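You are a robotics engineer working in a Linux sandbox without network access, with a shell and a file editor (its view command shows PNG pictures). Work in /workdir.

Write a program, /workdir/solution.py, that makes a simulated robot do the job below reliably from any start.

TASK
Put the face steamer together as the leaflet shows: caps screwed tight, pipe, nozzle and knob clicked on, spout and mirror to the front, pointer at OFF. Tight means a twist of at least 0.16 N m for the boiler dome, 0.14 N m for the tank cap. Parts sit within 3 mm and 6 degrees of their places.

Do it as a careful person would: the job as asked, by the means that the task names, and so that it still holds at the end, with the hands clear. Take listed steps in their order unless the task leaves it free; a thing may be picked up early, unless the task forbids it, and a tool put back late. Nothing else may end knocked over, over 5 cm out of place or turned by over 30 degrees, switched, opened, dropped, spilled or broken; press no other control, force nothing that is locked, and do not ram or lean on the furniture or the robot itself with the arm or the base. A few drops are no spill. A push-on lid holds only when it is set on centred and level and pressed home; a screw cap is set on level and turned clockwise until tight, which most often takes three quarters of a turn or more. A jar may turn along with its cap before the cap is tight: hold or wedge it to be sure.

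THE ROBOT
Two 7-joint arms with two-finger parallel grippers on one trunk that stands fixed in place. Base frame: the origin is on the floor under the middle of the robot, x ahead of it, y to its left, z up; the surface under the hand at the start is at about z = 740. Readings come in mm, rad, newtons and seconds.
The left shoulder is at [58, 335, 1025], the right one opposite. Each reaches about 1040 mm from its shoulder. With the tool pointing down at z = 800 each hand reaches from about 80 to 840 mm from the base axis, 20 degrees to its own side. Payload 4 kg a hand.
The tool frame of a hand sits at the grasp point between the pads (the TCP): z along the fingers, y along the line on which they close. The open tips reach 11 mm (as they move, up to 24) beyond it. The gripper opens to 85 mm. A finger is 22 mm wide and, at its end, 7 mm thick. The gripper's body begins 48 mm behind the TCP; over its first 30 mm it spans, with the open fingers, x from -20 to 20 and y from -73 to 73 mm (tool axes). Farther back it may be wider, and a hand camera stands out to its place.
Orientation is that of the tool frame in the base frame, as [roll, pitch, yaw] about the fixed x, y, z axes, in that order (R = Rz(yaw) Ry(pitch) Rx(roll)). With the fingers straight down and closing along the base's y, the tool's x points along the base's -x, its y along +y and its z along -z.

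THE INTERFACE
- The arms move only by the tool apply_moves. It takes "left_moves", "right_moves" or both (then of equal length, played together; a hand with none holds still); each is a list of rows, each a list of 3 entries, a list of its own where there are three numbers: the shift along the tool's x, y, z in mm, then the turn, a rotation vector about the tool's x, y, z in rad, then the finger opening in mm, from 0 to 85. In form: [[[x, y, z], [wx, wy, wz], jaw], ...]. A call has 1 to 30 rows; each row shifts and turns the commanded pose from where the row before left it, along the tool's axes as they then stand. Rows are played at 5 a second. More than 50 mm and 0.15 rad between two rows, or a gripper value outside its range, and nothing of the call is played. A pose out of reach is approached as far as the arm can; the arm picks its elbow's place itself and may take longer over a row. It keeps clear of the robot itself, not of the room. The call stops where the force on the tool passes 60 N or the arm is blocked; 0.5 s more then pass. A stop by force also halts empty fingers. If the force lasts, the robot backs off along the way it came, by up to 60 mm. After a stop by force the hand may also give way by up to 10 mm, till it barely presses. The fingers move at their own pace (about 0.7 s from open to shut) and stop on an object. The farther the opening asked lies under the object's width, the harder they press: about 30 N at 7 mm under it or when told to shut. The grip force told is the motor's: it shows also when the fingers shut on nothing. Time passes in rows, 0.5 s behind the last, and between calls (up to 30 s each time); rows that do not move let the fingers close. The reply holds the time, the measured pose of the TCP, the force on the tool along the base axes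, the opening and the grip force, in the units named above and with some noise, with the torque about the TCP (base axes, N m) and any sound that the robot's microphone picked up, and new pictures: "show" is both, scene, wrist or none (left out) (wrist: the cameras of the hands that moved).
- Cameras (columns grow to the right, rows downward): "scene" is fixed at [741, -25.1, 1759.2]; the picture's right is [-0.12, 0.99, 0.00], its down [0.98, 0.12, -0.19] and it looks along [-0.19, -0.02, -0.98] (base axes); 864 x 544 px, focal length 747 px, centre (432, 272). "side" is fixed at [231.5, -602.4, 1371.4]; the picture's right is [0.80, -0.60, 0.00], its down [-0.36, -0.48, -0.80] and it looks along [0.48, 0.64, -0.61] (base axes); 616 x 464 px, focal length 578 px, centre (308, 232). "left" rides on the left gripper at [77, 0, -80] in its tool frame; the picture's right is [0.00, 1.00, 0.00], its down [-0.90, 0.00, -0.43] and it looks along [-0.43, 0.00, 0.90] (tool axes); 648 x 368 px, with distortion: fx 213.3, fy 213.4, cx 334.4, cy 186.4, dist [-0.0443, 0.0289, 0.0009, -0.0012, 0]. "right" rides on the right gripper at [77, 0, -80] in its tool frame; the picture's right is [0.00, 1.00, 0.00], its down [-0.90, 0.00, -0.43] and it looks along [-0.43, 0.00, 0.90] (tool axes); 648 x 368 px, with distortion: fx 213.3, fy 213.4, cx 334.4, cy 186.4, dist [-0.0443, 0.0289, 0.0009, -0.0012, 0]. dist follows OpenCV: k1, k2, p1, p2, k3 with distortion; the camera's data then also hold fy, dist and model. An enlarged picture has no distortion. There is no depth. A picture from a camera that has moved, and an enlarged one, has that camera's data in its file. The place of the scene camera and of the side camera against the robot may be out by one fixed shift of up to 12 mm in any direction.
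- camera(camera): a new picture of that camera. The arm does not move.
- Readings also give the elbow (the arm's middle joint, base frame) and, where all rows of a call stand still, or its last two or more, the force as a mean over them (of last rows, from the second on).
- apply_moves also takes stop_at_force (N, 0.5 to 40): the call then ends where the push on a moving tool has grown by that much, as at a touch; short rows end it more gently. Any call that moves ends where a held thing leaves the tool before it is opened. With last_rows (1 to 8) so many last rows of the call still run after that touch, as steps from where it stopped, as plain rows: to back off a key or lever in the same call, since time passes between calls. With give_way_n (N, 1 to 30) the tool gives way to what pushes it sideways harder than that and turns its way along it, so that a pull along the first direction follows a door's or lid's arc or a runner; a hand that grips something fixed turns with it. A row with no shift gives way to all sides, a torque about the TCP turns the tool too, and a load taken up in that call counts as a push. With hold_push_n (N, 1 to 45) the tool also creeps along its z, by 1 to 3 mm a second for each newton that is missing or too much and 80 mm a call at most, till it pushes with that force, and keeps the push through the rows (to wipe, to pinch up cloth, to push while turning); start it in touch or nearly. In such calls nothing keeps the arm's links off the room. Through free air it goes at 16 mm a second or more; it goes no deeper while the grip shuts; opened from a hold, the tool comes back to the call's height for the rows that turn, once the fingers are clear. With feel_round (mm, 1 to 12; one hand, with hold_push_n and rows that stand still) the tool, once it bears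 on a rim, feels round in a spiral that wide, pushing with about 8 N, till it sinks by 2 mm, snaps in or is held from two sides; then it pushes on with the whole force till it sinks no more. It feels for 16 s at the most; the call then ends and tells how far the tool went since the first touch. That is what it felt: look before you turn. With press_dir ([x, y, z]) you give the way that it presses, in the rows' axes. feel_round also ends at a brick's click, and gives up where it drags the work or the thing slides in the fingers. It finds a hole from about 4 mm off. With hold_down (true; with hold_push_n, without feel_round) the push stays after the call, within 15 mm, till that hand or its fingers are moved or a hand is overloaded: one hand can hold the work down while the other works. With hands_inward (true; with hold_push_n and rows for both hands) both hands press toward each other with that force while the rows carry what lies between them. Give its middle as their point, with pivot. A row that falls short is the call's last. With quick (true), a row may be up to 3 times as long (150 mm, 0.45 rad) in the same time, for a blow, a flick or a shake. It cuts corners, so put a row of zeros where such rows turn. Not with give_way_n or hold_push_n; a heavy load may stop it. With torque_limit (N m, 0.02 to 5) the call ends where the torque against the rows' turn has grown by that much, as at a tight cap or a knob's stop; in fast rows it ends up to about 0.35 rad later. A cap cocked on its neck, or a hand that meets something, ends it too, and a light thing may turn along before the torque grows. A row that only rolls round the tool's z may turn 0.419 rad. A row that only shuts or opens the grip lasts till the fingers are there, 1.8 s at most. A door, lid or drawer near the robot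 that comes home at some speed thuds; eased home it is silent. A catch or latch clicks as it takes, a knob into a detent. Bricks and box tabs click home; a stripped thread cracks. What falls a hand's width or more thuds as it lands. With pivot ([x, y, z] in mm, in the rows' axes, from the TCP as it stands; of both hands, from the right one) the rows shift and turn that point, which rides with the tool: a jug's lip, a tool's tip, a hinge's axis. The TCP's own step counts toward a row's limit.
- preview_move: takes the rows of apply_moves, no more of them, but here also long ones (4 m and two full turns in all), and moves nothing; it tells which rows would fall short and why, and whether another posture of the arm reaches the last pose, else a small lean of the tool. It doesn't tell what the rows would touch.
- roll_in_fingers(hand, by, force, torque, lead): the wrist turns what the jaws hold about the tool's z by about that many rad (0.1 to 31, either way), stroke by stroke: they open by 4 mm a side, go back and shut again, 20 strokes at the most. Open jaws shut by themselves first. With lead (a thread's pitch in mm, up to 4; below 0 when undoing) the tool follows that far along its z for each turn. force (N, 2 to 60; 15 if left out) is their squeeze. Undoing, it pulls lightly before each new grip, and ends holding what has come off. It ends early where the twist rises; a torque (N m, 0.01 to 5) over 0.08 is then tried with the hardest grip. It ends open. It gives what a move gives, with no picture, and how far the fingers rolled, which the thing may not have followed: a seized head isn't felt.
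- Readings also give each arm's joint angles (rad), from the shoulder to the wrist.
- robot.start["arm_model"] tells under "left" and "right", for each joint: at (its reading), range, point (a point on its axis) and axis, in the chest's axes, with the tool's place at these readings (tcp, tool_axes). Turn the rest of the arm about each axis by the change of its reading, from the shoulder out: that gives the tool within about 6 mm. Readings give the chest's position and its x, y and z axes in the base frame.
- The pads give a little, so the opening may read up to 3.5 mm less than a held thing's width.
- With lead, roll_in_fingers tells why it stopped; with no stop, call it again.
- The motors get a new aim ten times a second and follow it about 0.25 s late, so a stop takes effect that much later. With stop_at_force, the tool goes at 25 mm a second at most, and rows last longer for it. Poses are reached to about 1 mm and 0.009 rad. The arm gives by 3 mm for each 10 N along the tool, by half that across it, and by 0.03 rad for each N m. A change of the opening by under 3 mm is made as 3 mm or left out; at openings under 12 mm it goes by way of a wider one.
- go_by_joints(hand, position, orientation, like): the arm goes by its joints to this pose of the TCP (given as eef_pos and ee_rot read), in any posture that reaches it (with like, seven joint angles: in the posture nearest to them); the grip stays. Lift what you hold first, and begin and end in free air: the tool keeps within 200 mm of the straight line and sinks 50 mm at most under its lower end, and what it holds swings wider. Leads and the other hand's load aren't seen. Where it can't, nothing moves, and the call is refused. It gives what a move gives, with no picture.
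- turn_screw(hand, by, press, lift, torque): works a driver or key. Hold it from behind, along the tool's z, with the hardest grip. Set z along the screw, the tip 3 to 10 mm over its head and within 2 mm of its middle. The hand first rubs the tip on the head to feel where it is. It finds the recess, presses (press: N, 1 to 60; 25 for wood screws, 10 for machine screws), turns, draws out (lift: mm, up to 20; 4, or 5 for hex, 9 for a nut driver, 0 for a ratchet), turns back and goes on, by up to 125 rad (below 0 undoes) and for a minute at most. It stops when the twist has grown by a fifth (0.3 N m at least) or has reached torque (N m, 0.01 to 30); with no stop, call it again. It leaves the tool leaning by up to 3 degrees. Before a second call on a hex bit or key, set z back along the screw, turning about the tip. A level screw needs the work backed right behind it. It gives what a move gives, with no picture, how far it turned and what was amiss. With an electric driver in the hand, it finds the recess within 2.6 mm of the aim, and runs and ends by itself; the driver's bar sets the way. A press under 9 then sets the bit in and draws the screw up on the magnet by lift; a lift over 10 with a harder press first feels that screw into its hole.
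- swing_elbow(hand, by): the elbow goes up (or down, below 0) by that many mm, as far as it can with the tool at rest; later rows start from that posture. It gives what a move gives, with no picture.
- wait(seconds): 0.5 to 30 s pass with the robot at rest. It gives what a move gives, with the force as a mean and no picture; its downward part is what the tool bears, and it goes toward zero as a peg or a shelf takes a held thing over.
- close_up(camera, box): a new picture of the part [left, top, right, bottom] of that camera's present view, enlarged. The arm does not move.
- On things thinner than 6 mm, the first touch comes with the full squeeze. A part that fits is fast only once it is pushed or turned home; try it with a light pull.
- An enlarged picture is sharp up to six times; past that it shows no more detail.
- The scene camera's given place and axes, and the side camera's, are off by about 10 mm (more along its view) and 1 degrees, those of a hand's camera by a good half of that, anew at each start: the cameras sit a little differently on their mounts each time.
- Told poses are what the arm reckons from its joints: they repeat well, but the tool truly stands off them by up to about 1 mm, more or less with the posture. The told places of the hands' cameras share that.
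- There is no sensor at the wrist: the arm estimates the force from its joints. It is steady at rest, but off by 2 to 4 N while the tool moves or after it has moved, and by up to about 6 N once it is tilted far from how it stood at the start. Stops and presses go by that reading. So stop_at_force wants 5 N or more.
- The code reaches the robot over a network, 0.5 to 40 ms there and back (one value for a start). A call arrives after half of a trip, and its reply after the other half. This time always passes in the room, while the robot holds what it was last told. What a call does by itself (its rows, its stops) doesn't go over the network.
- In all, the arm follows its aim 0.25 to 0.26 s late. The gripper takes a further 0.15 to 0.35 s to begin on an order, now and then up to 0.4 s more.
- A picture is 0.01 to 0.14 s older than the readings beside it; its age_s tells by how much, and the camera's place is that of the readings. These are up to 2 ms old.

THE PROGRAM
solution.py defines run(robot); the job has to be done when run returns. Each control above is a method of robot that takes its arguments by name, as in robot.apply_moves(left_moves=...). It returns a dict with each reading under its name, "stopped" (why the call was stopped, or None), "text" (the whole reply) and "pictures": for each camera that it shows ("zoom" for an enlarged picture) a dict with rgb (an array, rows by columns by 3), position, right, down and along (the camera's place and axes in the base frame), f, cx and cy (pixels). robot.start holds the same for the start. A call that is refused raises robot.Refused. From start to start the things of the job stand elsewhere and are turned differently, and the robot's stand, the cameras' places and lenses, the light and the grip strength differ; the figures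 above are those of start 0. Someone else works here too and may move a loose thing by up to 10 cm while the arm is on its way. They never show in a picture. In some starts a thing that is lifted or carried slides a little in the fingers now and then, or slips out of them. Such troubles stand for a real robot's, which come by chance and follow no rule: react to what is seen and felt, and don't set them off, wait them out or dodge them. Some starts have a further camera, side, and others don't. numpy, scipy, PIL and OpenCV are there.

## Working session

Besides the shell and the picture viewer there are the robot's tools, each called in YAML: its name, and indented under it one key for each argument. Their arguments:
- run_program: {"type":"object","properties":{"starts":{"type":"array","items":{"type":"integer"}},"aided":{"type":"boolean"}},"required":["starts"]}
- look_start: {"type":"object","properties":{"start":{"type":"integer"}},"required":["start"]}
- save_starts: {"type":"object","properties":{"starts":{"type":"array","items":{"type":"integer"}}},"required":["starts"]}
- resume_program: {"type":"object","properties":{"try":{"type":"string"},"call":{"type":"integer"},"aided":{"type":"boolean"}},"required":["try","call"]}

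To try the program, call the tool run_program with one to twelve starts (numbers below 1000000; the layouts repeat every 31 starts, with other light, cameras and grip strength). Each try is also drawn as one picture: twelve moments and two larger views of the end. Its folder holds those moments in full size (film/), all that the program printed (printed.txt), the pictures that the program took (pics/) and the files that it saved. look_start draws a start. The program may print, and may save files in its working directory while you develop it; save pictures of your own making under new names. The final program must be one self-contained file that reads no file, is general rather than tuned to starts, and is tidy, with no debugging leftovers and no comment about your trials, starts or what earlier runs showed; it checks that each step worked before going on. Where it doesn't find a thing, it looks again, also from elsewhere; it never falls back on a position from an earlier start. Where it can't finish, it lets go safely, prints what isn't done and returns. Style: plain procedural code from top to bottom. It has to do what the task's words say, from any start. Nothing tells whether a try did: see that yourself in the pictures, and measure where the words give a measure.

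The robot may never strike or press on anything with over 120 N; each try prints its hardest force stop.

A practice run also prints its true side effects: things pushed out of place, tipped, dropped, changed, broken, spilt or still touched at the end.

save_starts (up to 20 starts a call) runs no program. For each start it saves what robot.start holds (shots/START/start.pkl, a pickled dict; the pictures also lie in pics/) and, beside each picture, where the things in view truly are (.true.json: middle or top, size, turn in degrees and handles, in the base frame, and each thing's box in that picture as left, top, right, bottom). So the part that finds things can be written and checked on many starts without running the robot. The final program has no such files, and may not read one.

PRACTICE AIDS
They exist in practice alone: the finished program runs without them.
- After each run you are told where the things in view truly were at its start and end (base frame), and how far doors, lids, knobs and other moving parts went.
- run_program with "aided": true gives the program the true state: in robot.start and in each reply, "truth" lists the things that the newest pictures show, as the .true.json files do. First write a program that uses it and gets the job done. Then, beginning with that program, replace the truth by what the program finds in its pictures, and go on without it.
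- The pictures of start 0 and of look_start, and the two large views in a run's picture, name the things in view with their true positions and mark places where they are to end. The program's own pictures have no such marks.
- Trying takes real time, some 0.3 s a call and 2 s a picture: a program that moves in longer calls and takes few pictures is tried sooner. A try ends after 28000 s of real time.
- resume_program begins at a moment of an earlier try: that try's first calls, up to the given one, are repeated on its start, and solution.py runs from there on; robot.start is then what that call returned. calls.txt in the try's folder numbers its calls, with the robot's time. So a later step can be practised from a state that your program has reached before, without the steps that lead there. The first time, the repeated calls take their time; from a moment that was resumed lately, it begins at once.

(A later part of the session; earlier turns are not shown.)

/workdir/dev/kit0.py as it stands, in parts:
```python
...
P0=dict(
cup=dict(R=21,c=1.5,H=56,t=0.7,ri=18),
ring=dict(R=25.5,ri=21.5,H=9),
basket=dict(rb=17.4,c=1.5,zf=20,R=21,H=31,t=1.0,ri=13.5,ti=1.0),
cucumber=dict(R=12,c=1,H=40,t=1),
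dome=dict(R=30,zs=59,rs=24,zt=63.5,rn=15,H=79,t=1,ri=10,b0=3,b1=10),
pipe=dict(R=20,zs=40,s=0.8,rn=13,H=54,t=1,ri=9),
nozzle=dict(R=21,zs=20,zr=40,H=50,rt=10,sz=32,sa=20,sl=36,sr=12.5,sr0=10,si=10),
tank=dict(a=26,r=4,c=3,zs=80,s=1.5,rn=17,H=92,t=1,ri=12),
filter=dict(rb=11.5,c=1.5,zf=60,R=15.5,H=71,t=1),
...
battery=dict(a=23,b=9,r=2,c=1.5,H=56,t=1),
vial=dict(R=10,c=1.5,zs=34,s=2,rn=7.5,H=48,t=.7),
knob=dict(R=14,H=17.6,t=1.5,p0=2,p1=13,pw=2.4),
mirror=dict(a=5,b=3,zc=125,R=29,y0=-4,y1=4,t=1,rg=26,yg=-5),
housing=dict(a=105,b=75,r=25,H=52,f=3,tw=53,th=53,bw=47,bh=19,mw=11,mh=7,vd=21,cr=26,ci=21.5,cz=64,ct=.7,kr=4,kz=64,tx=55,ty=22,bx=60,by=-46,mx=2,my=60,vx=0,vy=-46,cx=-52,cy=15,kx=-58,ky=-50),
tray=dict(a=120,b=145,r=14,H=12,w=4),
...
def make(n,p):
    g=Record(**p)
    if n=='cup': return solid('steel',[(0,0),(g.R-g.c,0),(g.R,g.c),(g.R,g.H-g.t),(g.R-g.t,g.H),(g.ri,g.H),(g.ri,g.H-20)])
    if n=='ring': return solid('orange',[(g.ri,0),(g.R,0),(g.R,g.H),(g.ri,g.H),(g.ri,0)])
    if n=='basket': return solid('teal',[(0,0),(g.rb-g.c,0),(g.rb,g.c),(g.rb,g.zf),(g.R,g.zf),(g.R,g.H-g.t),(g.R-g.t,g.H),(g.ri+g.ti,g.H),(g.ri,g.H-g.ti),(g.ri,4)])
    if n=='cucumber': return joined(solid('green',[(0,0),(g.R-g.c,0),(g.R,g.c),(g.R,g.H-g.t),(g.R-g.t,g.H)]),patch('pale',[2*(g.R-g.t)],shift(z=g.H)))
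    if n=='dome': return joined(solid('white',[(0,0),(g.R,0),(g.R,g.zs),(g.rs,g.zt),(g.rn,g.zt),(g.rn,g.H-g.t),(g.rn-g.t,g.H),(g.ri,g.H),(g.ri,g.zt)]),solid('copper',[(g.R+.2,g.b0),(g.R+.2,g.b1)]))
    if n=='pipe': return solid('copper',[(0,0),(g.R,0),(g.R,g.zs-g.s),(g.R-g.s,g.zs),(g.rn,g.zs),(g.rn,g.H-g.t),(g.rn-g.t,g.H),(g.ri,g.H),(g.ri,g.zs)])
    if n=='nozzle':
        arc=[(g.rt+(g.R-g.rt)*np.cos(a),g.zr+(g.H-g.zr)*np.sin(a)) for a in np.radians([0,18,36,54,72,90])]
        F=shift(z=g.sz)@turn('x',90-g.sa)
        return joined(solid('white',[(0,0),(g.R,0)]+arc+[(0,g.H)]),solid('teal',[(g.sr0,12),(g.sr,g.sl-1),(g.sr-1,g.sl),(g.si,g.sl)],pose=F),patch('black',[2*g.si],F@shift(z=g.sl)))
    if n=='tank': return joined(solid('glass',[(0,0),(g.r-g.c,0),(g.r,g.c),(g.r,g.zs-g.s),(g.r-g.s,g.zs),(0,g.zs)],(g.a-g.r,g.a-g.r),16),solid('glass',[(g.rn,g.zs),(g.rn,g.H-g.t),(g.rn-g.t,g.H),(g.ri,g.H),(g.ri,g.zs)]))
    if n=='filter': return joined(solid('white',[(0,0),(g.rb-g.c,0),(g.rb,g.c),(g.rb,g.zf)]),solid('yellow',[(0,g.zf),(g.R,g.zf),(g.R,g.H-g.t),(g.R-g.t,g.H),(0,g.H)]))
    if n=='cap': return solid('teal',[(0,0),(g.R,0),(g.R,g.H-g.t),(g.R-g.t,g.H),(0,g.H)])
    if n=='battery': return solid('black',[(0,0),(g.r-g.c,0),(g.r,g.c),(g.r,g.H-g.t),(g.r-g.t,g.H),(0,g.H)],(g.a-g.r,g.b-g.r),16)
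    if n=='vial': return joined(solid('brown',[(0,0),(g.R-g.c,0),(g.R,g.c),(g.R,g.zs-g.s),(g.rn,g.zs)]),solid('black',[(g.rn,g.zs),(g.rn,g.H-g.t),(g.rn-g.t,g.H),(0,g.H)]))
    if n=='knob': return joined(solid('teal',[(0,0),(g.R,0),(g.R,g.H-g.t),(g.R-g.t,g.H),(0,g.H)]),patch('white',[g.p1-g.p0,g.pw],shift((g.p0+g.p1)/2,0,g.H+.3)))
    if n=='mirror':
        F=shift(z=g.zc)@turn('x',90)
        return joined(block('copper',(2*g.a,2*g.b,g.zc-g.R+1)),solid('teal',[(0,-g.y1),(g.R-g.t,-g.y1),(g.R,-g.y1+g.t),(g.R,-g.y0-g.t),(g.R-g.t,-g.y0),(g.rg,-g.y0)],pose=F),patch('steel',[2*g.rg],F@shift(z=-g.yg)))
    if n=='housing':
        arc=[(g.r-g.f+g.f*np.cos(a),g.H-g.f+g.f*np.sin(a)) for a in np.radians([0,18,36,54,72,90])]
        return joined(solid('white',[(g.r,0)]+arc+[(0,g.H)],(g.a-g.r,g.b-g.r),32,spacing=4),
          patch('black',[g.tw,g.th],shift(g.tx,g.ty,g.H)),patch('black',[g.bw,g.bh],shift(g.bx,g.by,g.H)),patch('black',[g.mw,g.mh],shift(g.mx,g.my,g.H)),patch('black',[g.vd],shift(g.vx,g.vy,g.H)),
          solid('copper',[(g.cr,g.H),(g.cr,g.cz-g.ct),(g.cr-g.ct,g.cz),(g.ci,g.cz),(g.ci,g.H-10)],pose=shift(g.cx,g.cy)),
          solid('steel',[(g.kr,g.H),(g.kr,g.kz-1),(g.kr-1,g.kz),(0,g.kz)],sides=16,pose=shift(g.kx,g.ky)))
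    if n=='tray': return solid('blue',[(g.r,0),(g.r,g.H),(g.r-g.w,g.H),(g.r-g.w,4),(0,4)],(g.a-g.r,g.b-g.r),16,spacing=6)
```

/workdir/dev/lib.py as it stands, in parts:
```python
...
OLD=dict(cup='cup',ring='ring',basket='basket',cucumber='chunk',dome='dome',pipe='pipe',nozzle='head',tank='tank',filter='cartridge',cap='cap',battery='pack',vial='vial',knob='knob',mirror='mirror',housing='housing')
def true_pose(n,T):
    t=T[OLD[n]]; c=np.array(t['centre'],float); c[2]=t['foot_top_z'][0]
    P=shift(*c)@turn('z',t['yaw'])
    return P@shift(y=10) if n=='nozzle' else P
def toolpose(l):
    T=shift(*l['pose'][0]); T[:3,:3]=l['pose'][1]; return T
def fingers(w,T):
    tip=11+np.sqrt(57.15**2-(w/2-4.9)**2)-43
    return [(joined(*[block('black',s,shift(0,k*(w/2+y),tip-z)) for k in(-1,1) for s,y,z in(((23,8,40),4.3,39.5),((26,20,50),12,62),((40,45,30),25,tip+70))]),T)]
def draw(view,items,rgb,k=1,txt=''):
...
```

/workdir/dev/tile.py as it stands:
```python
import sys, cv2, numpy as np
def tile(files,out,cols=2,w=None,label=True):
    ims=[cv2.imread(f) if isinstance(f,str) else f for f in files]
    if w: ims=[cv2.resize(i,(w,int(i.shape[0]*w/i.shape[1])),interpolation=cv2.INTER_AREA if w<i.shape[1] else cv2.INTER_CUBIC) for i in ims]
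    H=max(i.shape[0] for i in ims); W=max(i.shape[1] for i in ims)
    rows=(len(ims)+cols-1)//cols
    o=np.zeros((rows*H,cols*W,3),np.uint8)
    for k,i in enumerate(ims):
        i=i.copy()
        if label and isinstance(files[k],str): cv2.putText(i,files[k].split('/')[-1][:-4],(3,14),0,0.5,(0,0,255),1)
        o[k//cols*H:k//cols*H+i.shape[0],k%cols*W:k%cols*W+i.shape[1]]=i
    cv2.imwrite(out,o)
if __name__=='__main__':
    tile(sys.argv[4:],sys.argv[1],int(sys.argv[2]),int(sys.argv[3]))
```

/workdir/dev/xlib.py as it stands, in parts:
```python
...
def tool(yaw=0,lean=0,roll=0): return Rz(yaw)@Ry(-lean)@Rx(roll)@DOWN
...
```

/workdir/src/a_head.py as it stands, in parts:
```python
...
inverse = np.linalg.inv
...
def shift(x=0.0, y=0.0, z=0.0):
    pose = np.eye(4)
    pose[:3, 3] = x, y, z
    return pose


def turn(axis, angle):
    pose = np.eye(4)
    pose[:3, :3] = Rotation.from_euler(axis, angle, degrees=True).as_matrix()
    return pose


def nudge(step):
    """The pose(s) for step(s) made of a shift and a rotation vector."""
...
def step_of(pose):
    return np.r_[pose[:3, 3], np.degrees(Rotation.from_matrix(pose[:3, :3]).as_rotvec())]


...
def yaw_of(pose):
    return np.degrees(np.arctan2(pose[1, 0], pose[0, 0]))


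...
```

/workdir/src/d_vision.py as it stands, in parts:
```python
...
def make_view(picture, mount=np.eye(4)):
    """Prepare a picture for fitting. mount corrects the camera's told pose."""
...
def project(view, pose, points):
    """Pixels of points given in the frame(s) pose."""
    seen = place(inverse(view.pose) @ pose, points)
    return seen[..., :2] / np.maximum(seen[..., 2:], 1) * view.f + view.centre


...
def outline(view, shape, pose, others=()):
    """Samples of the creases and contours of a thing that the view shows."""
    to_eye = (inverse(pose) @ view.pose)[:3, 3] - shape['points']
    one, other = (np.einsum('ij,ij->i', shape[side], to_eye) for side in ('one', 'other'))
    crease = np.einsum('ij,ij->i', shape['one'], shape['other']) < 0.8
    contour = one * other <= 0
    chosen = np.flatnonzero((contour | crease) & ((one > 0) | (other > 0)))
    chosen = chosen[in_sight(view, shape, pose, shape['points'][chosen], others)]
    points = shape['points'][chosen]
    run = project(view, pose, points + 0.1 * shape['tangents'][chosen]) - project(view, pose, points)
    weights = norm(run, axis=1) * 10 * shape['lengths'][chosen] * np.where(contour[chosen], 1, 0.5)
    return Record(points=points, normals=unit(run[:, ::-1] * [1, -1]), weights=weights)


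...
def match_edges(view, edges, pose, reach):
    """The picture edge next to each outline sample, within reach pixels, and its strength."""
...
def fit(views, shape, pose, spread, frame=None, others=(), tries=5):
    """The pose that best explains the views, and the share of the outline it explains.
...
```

View /workdir/dev/t1.png

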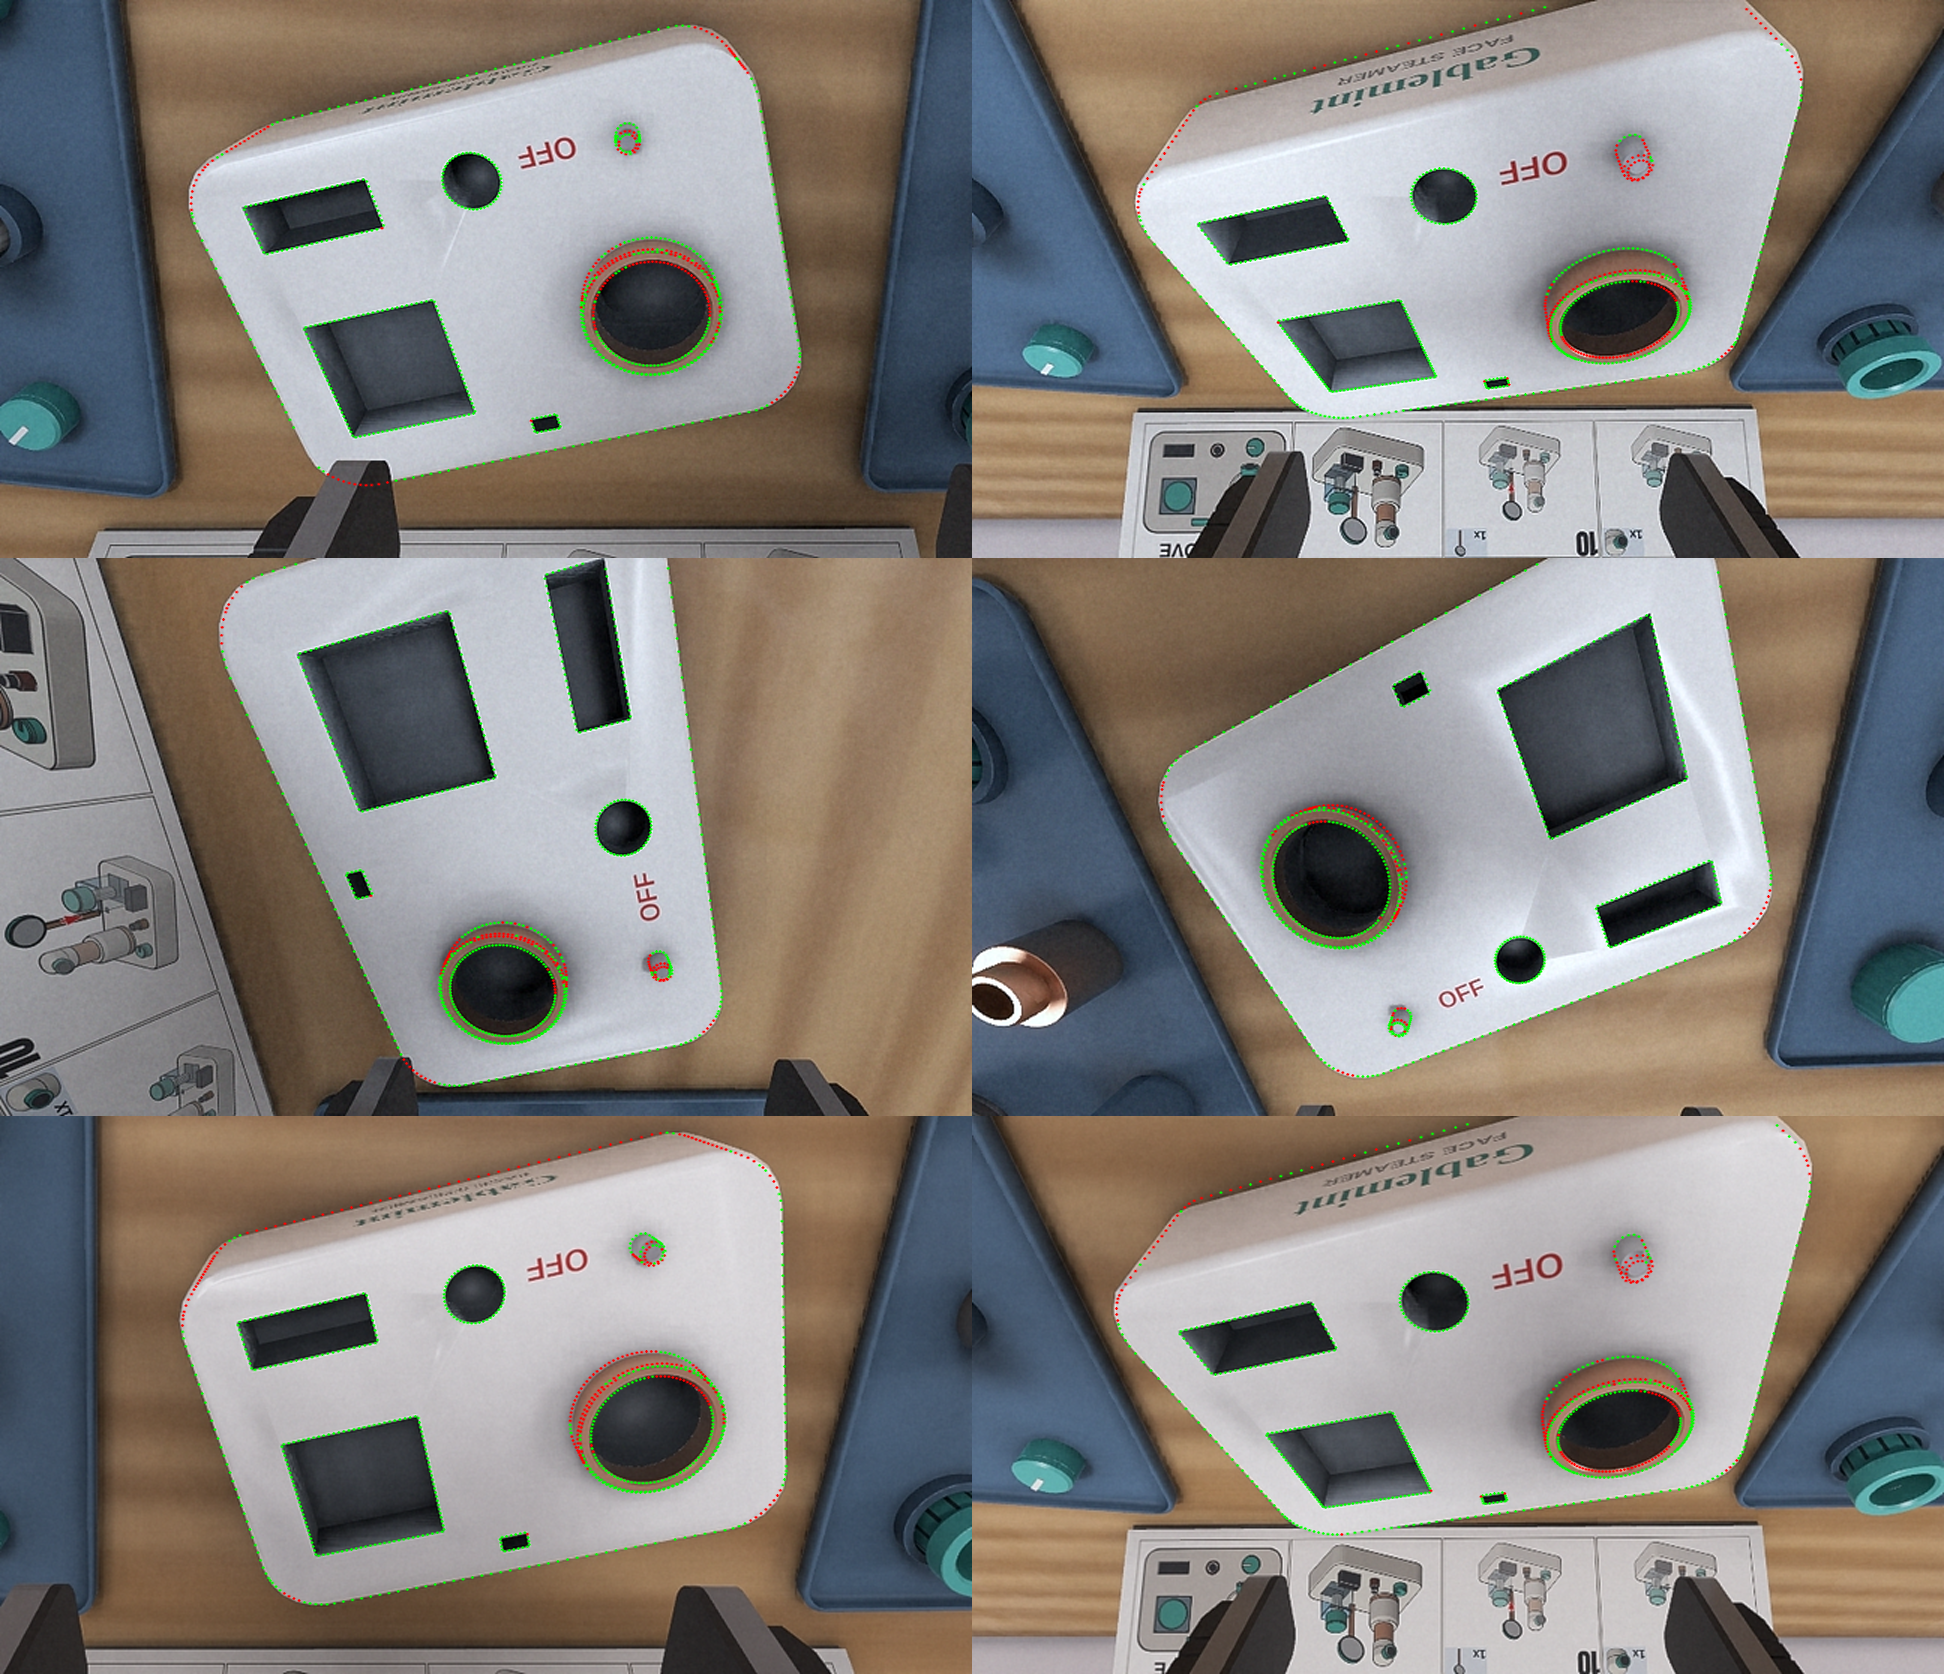

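```bash
cd /workdir; sed -i 's/return Record(points=points, normals=unit(run/return Record(index=chosen, points=points, normals=unit(run/' src/d_vision.py
sed -i 's/housing=dict(a=105,b=75,r=25/housing=dict(a=105,b=75,r=22/' dev/kit0.py
cat >> dev/lib.py <<'E'
def handeye(views,seen,H0):
    def res(x):
        H=H0@nudge(x[6:]); m=nudge(x[:6])
        return np.concatenate([step_of(inverse(H)@v.told@m@s)/[.5,.5,.5,.15,.15,.1] for v,s in zip(views,seen)]+[x[:6]/[5,5,5,.7,.7,.7],x[8:11]/[.7,.05,.05]])
    r=least_squares(res,np.zeros(12),loss='soft_l1',f_scale=2); return nudge(r.x[:6]),H0@nudge(r.x[6:]),r.fun
def shape_ba(n,p,free,obs,rounds=(4,3,2,2,2,2),pri=1.0):
    # obs: list of dict(view,pose0,frame,spread,step,others)
    p=dict(p); p0=dict(p)
    for reach in rounds:
        sh=make(n,p); d=[]
        for k in free:
            for e in(1e-3,-1e-3):
                q=dict(p); q[k]+=e; s=make(n,q)
                if len(s['points'])==len(sh['points']): break
            d.append((s['points']-sh['points'])/e)
        K=len(free); N=K+6*len(obs); Hs=np.zeros((N,N)); g=np.zeros(N)
        Hs[:K,:K]+=np.eye(K)/pri**2; g[:K]+=np.array([p0[k]-p[k] for k in free])/pri**2; qs=[]
        for i,o in enumerate(obs):
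            v=o['view']; po=lambda s:o['frame']@nudge(s)@inverse(o['frame'])@o['pose0']
            P=po(o['step']); o['pose']=P; e=outline(v,sh,P,o.get('others',())); sl=slice(K+6*i,K+6*i+6)
            Hs[sl,sl]+=np.diag(o['spread']**-2.); g[sl]-=o['step']/o['spread']**2
            if len(e.points)<5: continue
            f,st=match_edges(v,e,P,reach); px=project(v,P,e.points); err=((f-px)*e.normals).sum(1)
            J=[((project(v,P,e.points+.01*dd[e.index])-px)*e.normals).sum(1)/.01 for dd in d]+[((project(v,po(o['step']+.01*np.eye(6)[k]),e.points)-px)*e.normals).sum(1)/.01 for k in range(6)]
            J=np.array(J); w=e.weights*st/(1+(err/(.35*reach))**2); idx=np.r_[:K,K+6*i:K+6*i+6]
            Hs[np.ix_(idx,idx)]+=J*w@J.T/15; g[idx]+=J*w@err/15; qs.append(w.sum()/e.weights.sum())
        x=np.linalg.solve(Hs,g)
        for k,dx in zip(free,x): p[k]+=dx
        for i,o in enumerate(obs): o['step']=o['step']+x[K+6*i:K+6*i+6]
    sd=np.sqrt(np.diag(np.linalg.inv(Hs)))[:K]
    print(n,'q %.2f'%np.mean(qs),' '.join('%s=%.2f(%.2f)'%(k,p[k],s) for k,s in zip(free,sd)))
    return p
E
cat > dev/t_house.py <<'E'
exec(open('/workdir/dev/lib.py').read())
p=P0['housing']; sh=make('housing',p); obs=[]
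for s in range(1,9):
  L=pickle.load(open(f'runs/009_start{s}/log.pkl','rb'))
  for l in L:
    if l['tag']!='housing': continue
    v=make_view(l['pic']); v.blockers=fingers(l['r']['w'],toolpose(l)); P=true_pose('housing',l['r']['truth'])
    Q,q=fit([v],sh,P,np.array([6,6,5,1,1,1.]))
    obs.append(dict(view=v,pose0=Q,frame=Q,spread=np.array([5,5,5,1,1,1.]),step=np.zeros(6),s=s,h=l['hand'],P=P))
p=shape_ba('housing',p,'a b r f tw th bw bh mw mh vd cr ci cz ct kr kz mx my vx vy cx cy kx ky'.split(),obs)
HE={}
for s in range(1,9):
  for h in('left','right'):
    o=[o for o in obs if o['s']==s and o['h']==h]
    m,H,f=handeye([a['view'] for a in o],[inverse(a['view'].pose)@a['pose'] for a in o],o[0]['P'])
    print(s,h,step_of(m),step_of(inverse(o[0]['P'])@H),'res',np.abs(f[:-9].reshape(-1,6)*[.5,.5,.5,.15,.15,.1]).max(0)); HE[s,h]=m,H
pickle.dump(HE,open('dev/he.pkl','wb'))
E
time python3 dev/t_house.py
```

```text
housing q 0.81 a=105.11(0.06) b=74.96(0.04) r=22.43(0.09) f=4.09(0.10) tw=52.78(0.05) th=52.68(0.05) bw=46.77(0.07) bh=18.73(0.04) mw=10.58(0.12) mh=6.57(0.09) vd=20.39(0.05) cr=25.39(0.03) ci=21.58(0.03) cz=63.41(0.06) ct=-0.17(0.03) kr=3.96(0.04) kz=61.95(0.16) mx=1.92(0.06) my=59.97(0.05) vx=-0.05(0.04) vy=-46.02(0.04) cx=-52.06(0.04) cy=14.86(0.04) kx=-58.04(0.07) ky=-50.04(0.06)
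1 left [ -4.49  -0.63 -12.79   0.03  -0.22   0.2 ] [-0.18 -0.42 -0.41 -0.01 -0.01  0.3 ] res [0.03 0.38 0.75 0.22 0.11 0.06]
1 right [ 2.   -4.13 12.31  0.5   0.05  0.15] [-0.62  0.16 -0.07  0.02 -0.01  0.35] res [1.77 0.67 3.27 0.55 1.3  0.52]
2 left [-1.99  4.13 -6.22 -0.02  0.57  0.21] [ 0.   -0.83 -0.18  0.01 -0.   -0.11] res [0.12 0.11 0.55 0.23 0.1  0.05]
2 right [-2.02 -2.19 -5.24  0.18  0.09  0.13] [-1.13 -0.02 -0.13  0.02  0.05 -0.11] res [0.09 0.12 0.54 0.3  0.21 0.06]
3 left [-7.01 -2.66 -9.63  0.48  0.13 -0.38] [-0.64  0.43 -0.29 -0.02  0.02 -0.33] res [0.17 0.26 0.84 0.2  0.18 0.06]
3 right [-3.25 -2.07 -2.81  0.57 -0.47 -0.13] [ 0.47  0.22 -0.37 -0.02  0.05 -0.36] res [0.2  0.49 0.38 0.25 0.21 0.06]
4 left [ 0.06 -2.17 -5.46  0.63 -0.19  0.39] [-0.83 -1.84 -0.56 -0.   -0.01  0.47] res [0.14 0.76 0.26 0.33 0.21 0.07]
4 right [ 1.69 -2.36  3.22  0.09 -0.38  0.79] [ 0.69  0.88 -0.08  0.05  0.01  0.44] res [0.09 0.28 0.6  0.32 0.11 0.03]
5 left [ 0.76 -3.48 -3.31  0.51 -0.75 -0.07] [ 0.26  1.02 -0.05  0.    0.01 -0.42] res [0.23 0.26 0.83 0.25 0.13 0.03]
5 right [ 0.09 -2.31  9.68  0.33  0.31  0.22] [-0.03  0.35 -0.04  0.03  0.04 -0.73] res [0.15 0.33 0.54 0.29 0.16 0.05]
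6 left [ 3.75  2.26 -3.1  -0.1   0.45 -0.08] [-0.02  0.31 -0.21  0.03 -0.02  0.51] res [0.19 0.29 0.57 0.3  0.16 0.07]
6 right [-0.87 -1.04 -0.34 -0.06  0.19 -0.09] [ 0.15  0.74 -0.26  0.05  0.02  0.34] res [0.23 0.44 0.63 0.33 0.15 0.05]
7 left [-1.32  6.45  8.91 -0.11  0.51 -0.04] [-0.66 -0.11 -0.21  0.02  0.    0.16] res [0.16 0.46 0.48 0.2  0.08 0.06]
7 right [ -1.96   4.09 -14.81  -0.29  -0.08   0.09] [-0.33  1.32 -0.31  0.07  0.03  0.11] res [0.06 0.22 0.46 0.3  0.15 0.05]
8 left [-0.61  1.69  1.79 -0.21 -0.14 -0.13] [-0.84  1.94 -0.19  0.04 -0.   -0.05] res [0.21 0.45 0.61 0.35 0.12 0.08]
8 right [-2.11  2.15 11.79  0.62  0.2   0.16] [-0.37  0.56 -0.06  0.02  0.05 -0.16] res [0.19 0.28 0.43 0.25 0.16 0.03]
real	0m12.232s
user	0m22.355s
sys	0m0.834s
```

```bash
cd /workdir; python3 - <<'E'
import re
s=open('dev/kit0.py').read()
s=s.replace("housing=dict(a=105,b=75,r=22,H=52,f=3,tw=53,th=53,bw=47,bh=19,mw=11,mh=7,vd=21,cr=26,ci=21.5,cz=64,ct=.7,kr=4,kz=64","housing=dict(a=105,b=75,r=22.4,H=52,f=4,tw=52.8,th=52.8,bw=46.8,bh=18.8,mw=10.6,mh=6.6,vd=20.4,cr=25.4,ci=21.6,cz=63.5,kr=4,kz=62")
s=s.replace("[(g.cr,g.H),(g.cr,g.cz-g.ct),(g.cr-g.ct,g.cz),(g.ci,g.cz),(g.ci,g.H-10)]","[(g.cr,g.H),(g.cr,g.cz),(g.ci,g.cz),(g.ci,g.H-30)]")
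open('dev/kit0.py','w').write(s)
E
cat > dev/t_house.py <<'E'
exec(open('/workdir/dev/lib.py').read())
p=P0['housing']; sh=make('housing',p); HE={}
T0={t['name'].split()[-1]:t for t in __import__('json').load(open(glob.glob('shots/0/pics/*scene.true.json')[0]))['things']}
for s in range(0,9):
  L=pickle.load(open(f'runs/009_start{s}/log.pkl' if s else 'runs/005_start0/log.pkl','rb'))
  for h in('left','right'):
    ls=[l for l in L if l.get('hand')==h and (l['tag']=='housing' or s==0)]; m=np.eye(4); H=true_pose('housing',ls[0]['r']['truth'] if s else T0)
    for sp in (7,1.5):
        vs=[make_view(l['pic'],m) for l in ls]; r=[fit([v],sh,H,np.array([sp,sp,sp,.5,.5,.7])) for v in vs]
        m,H,f=handeye(vs,[inverse(v.pose)@a[0] for v,a in zip(vs,r)],H@shift(z=740-H[2,3]))
    print(s,h,step_of(m),np.array([a[1] for a in r][:4]),'res',np.abs(f[:-9].reshape(-1,6)*[.5,.5,.5,.15,.15,.1]).max(0)); HE[s,h]=m,H
pickle.dump(HE,open('dev/he.pkl','wb'))
E
python3 dev/t_house.py | head -4
cat >> dev/lib.py <<'E'
HE=pickle.load(open('/workdir/dev/he.pkl','rb'))
T0={t['name'].split()[-1]:t for t in __import__('json').load(open(glob.glob('/workdir/shots/0/pics/*scene.true.json')[0]))['things']}
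LOGS={}
def log(s):
    if s not in LOGS: LOGS[s]=pickle.load(open(f'/workdir/runs/009_start{s}/log.pkl' if s else '/workdir/runs/006_start0/log.pkl','rb'))
    return LOGS[s]
def get(s,tag,k=-1):
    l=[l for l in log(s) if l['tag']==tag]
    if not l: return None,None
    l=l[k]; v=make_view(l['pic'],HE[s,l['hand']][0]); v.rgb=l['pic']['rgb']; v.tool=toolpose(l)
    v.w=l['r']['w'] if 'w' in l['r'] else l['r'].get(l['hand']+'_grip_width',85); v.blockers=fingers(v.w,v.tool); return l,v
E
cat > dev/t_parts.py <<'E'
exec(open('/workdir/dev/lib.py').read())
ims=[]
for n in OLD:
    if n=='housing': continue
    sh=make(n,P0[n]); l,v=get(5,OLD[n]+' hover'); P=true_pose(n,l['r']['truth'])
    Q,q=fit([v],sh,P,np.array([2,2,.5,0,0,2.])); print(n,step_of(inverse(P)@Q),q)
    ims.append(draw(v,[(sh,Q,())],v.rgb,1.5,n)[:,240:730])
tile(ims,'dev/t1.png',4)
E
python3 dev/t_parts.py; python3 -c "
import pickle
L=pickle.load(open('/workdir/runs/006_start0/log.pkl','rb')); print(L[2]['r'].keys(), L[2]['r'].get('truth'))"
```

```text
0 left [-7.96 -3.16  0.76  0.25 -0.02 -0.05] [0.88 0.86 0.69 0.88] res [0.37 0.39 0.42 0.13 0.11 0.08]
0 right [ 8.42  0.09 -2.98  0.27  0.54  0.33] [0.87 0.86 0.7  0.83] res [0.24 0.4  0.43 0.14 0.12 0.04]
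1 left [ -4.47  -0.79 -12.8   -0.02  -0.23   0.22] [0.75 0.77 0.87 0.85] res [0.06 0.33 0.51 0.14 0.03 0.05]
1 right [ 1.68 -4.79 12.91  0.29  0.14  0.09] [0.8  0.81 0.81 0.87] res [0.16 0.19 0.57 0.18 0.11 0.05]
cup [0.29 1.08 0.08 0.   0.   0.06] 0.4573187282620243
ring [ 0.02  0.71 -0.37  0.    0.   -0.04] 0.4362130837906193
basket [0.12 0.72 0.5  0.   0.   0.33] 0.4792291473785035
cucumber [ 0.13  1.24 -0.23 -0.    0.   -0.33] 0.3664132063494843
dome [ 0.12  0.88 -0.21  0.    0.   -0.39] 0.3984868317126437
pipe [ 0.22  1.14 -0.39 -0.    0.    0.04] 0.5201091251195245
nozzle [-0.14 -4.72 -0.34  0.    0.   -1.47] 0.232258365213037
tank [-0.47  0.71 -0.02  0.   -0.    0.25] 0.3730520444690189
filter [ 0.03 -0.19  0.36  0.    0.    0.01] 0.5532005982722983
cap [-0.56  0.31 -0.16  0.    0.   -0.7 ] 0.44358542361987346
battery [ 0.3   0.55 -0.84  0.    0.   -0.09] 0.6859738785219966
vial [-0.06  0.02 -0.42  0.    0.    0.12] 0.4458232703934423
knob [-0.2  -0.29 -0.23 -0.    0.    0.41] 0.6404109209030757
mirror [-0.62  1.27  0.47 -0.    0.    0.18] 0.42165748798254404
dict_keys([]) None
```

View /workdir/dev/t1.png

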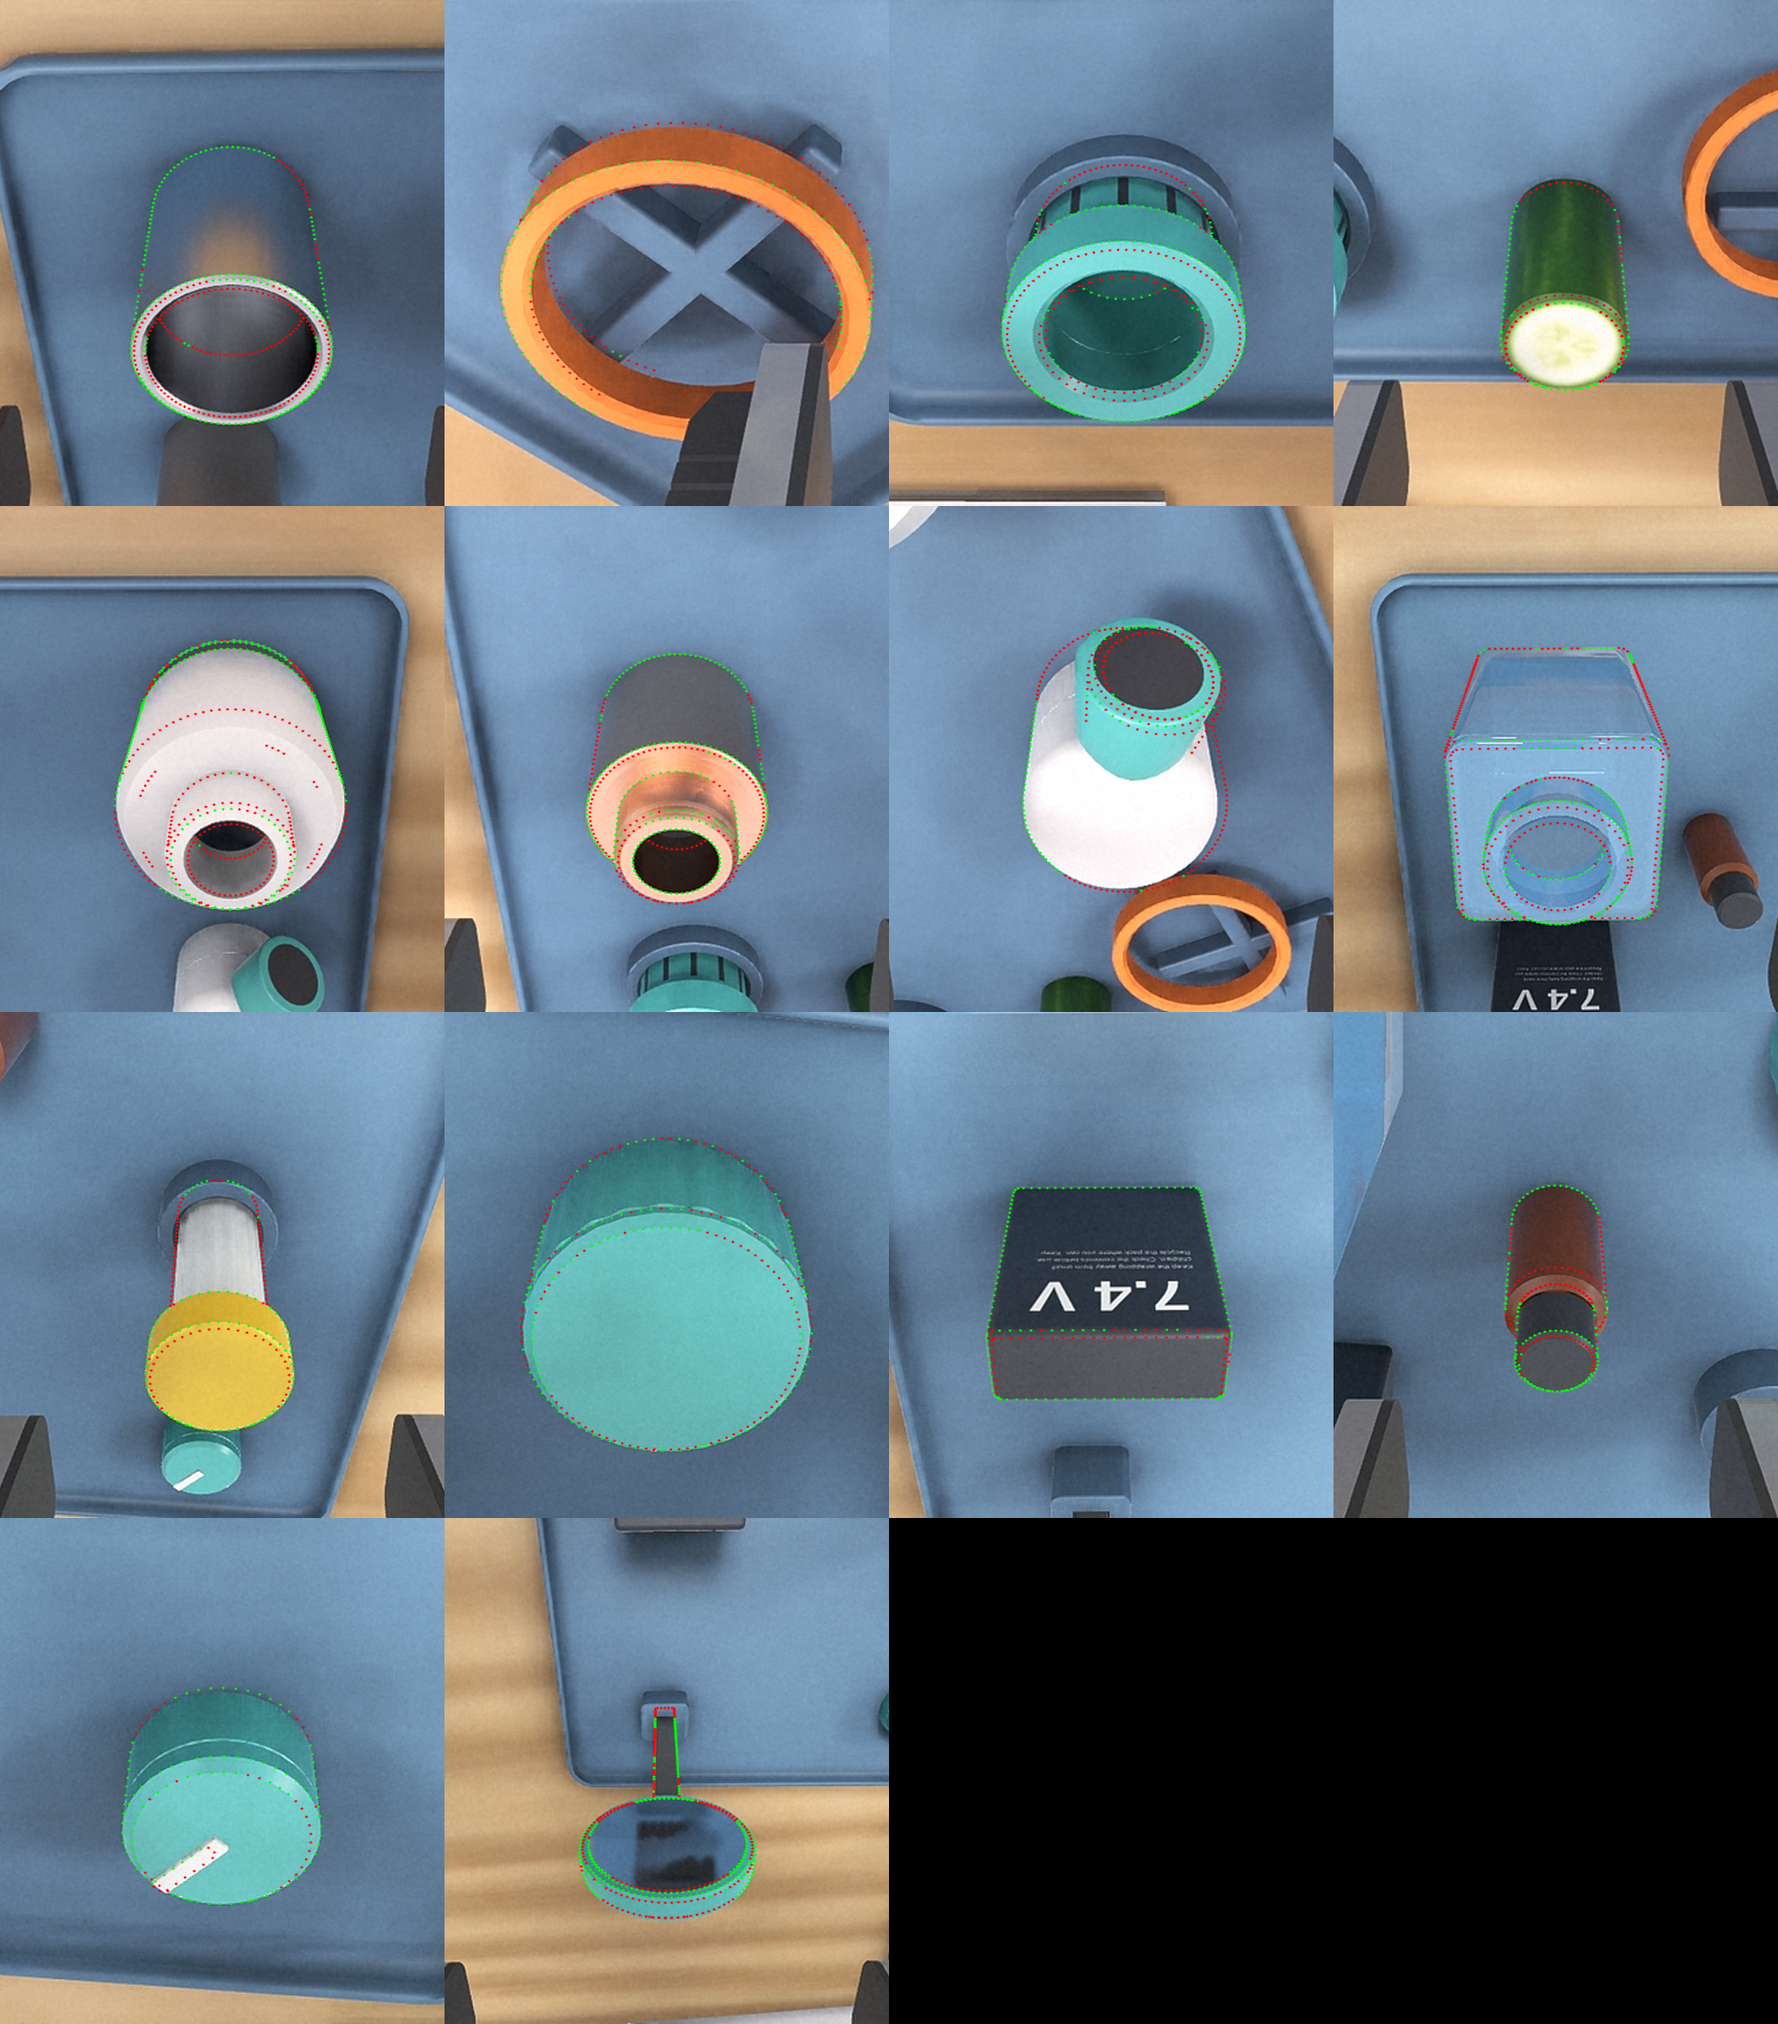

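```bash
cd /workdir; python3 - <<'E'
s=open('src/d_vision.py').read()
s=s.replace("""    crease = np.einsum('ij,ij->i', shape['one'], shape['other']) < 0.8
""","""    crease = 1 - np.einsum('ij,ij->i', shape['one'], shape['other'])
""").replace("(contour | crease) &","(contour | (crease > 0.2)) &").replace("np.where(contour[chosen], 1, 0.5)","np.where(contour, 1, 0.6 * crease)[chosen]")
open('src/d_vision.py','w').write(s)
s=open('dev/kit0.py').read()
s=s.replace("(g.ri,g.H),(g.ri,g.H-20)]","(g.ri+g.ti,g.H),(g.ri,g.H-g.ti),(g.ri,4)]").replace("t=0.7,ri=18)","t=0.7,ri=18,ti=1)")
s=s.replace("ring=dict(R=25.5,ri=21.5,H=9)","ring=dict(R=25.5,ri=21.5,H=8.5,c=1,t=.7)").replace("[(g.ri,0),(g.R,0),(g.R,g.H),(g.ri,g.H),(g.ri,0)]","[(g.ri+g.c,0),(g.R,0),(g.R,g.H),(g.ri+g.t,g.H),(g.ri,g.H-g.t),(g.ri,g.c),(g.ri+g.c,0)]")
s=s.replace("ri=13.5,ti=1.0","ri=14,ti=1.5").replace("dome=dict(R=30,zs=59,rs=24,zt=63.5,rn=15,H=79,t=1,ri=10,","dome=dict(R=30,zs=61.5,rs=20,zt=66,rn=15,H=79,t=.3,ri=10.5,")
s=s.replace("sz=32,sa=20,sl=36,sr=12.5,sr0=10,si=10","sz=30,sa=15,sl=39,sr=12.5,sr0=12,si=10").replace("zs=34,s=2","zs=36,s=2").replace("p0=2,p1=13,pw=2.4","p0=0,p1=13,pw=2.6").replace("tank=dict(a=26,r=4,c=3,zs=80,s=1.5,rn=17,H=92,t=1,ri=12)","tank=dict(a=26,r=4,c=3,zs=80,s=1.5,rn=16.5,H=92,t=.3,ri=12.5)").replace("rb=11.5","rb=11")
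open('dev/kit0.py','w').write(s)
E
cat > dev/t_shape.py <<'E'
exec(open('/workdir/dev/lib.py').read())
import os
PP=pickle.load(open('dev/pp.pkl','rb')) if os.path.exists('dev/pp.pkl') else {}
ims=[]
FIX=dict(cup='H',ring='',basket='H',cucumber='H',dome='H',pipe='H',nozzle='H zs',tank='H',filter='H',cap='H',battery='H',vial='H',knob='',mirror='zc')
for n in sys.argv[1:]:
    p=P0[n]; free=[k for k in p if k not in FIX[n].split()]
    for it in range(3):
        sh=make(n,p); obs=[]
        for s in range(1,9):
            for tag in (OLD[n]+' hover',OLD[n]+' held','overview'):
                l,v=get(s,tag,-1 if tag!='overview' or n in 'tank filter cap battery vial knob mirror' else 0)
                if l is None or (s==4 and l['hand']=='left' and 'held' in tag): continue
                P=true_pose(n,l['r']['truth']); F=P
                if n=='ring' and 'held' in tag: continue
                if 'held' in tag:
                    F=shift(*v.tool[:3,3])@turn('z',yaw_of(v.tool)+180); sp=np.array([1.5,.7,1,.3,2.5,2.])
                else: sp=np.array([1.5,1.5,.25,0,0,1.]) if n!='mirror' else np.array([1.5,1.5,.25,1,1,1.])
                Q,q=fit([v],sh,P,sp,F,tries=3); obs.append(dict(view=v,pose0=P,frame=F,spread=np.maximum(sp,1e-3),step=step_of(inverse(F)@Q@inverse(P)@F),tag=tag,s=s))
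        p=shape_ba(n,p,free,obs,rounds=(6,5,4,3,3,2) if it==0 else (3,3,2,2,2),pri=2 if n in('nozzle','dome') else .7)
    PP[n]=p
    for o in [o for o in obs if o['s']==5][:2]: ims.append(draw(o['view'],[(make(n,p),o['pose'],())],o['view'].rgb,1.5,n)[:,260:710])
pickle.dump(PP,open('dev/pp.pkl','wb'))
tile(ims,'dev/t1.png',4)
E
export OMP_NUM_THREADS=1 OPENBLAS_NUM_THREADS=1; time python3 dev/t_shape.py cup ring basket cucumber dome pipe nozzle | awk 'NR%3==0'
```

```text
cup q 0.57 R=20.85(0.03) c=2.50(0.16) t=0.14(0.05) ri=18.12(0.04) ti=0.71(0.06)
ring q 0.73 R=25.53(0.02) ri=21.56(0.03) H=8.12(0.05) c=0.49(0.08) t=0.63(0.05)
basket q 0.66 rb=17.16(0.06) c=1.44(0.14) zf=20.51(0.07) R=20.97(0.02) t=0.36(0.04) ri=14.09(0.03) ti=1.52(0.04)
cucumber q 0.68 R=11.67(0.03) c=-0.06(0.05) t=1.55(0.03)
dome q 0.51 R=29.78(0.04) zs=58.44(0.13) rs=19.79(2.00) zt=66.08(0.18) rn=15.39(0.04) t=1.62(0.07) ri=10.82(0.03) b0=2.51(0.25) b1=10.11(0.21)
pipe q 0.63 R=19.81(0.03) zs=39.88(0.07) s=0.10(0.06) rn=12.91(0.03) t=1.45(0.05) ri=8.85(0.03)
nozzle q 0.73 R=21.08(0.05) zr=31.57(0.33) rt=1.12(0.64) sz=24.72(0.27) sa=18.01(0.19) sl=38.85(0.18) sr=13.91(0.05) sr0=10.95(0.10) si=10.48(0.04)
real	0m34.288s
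user	0m33.985s
sys	0m0.711s
```

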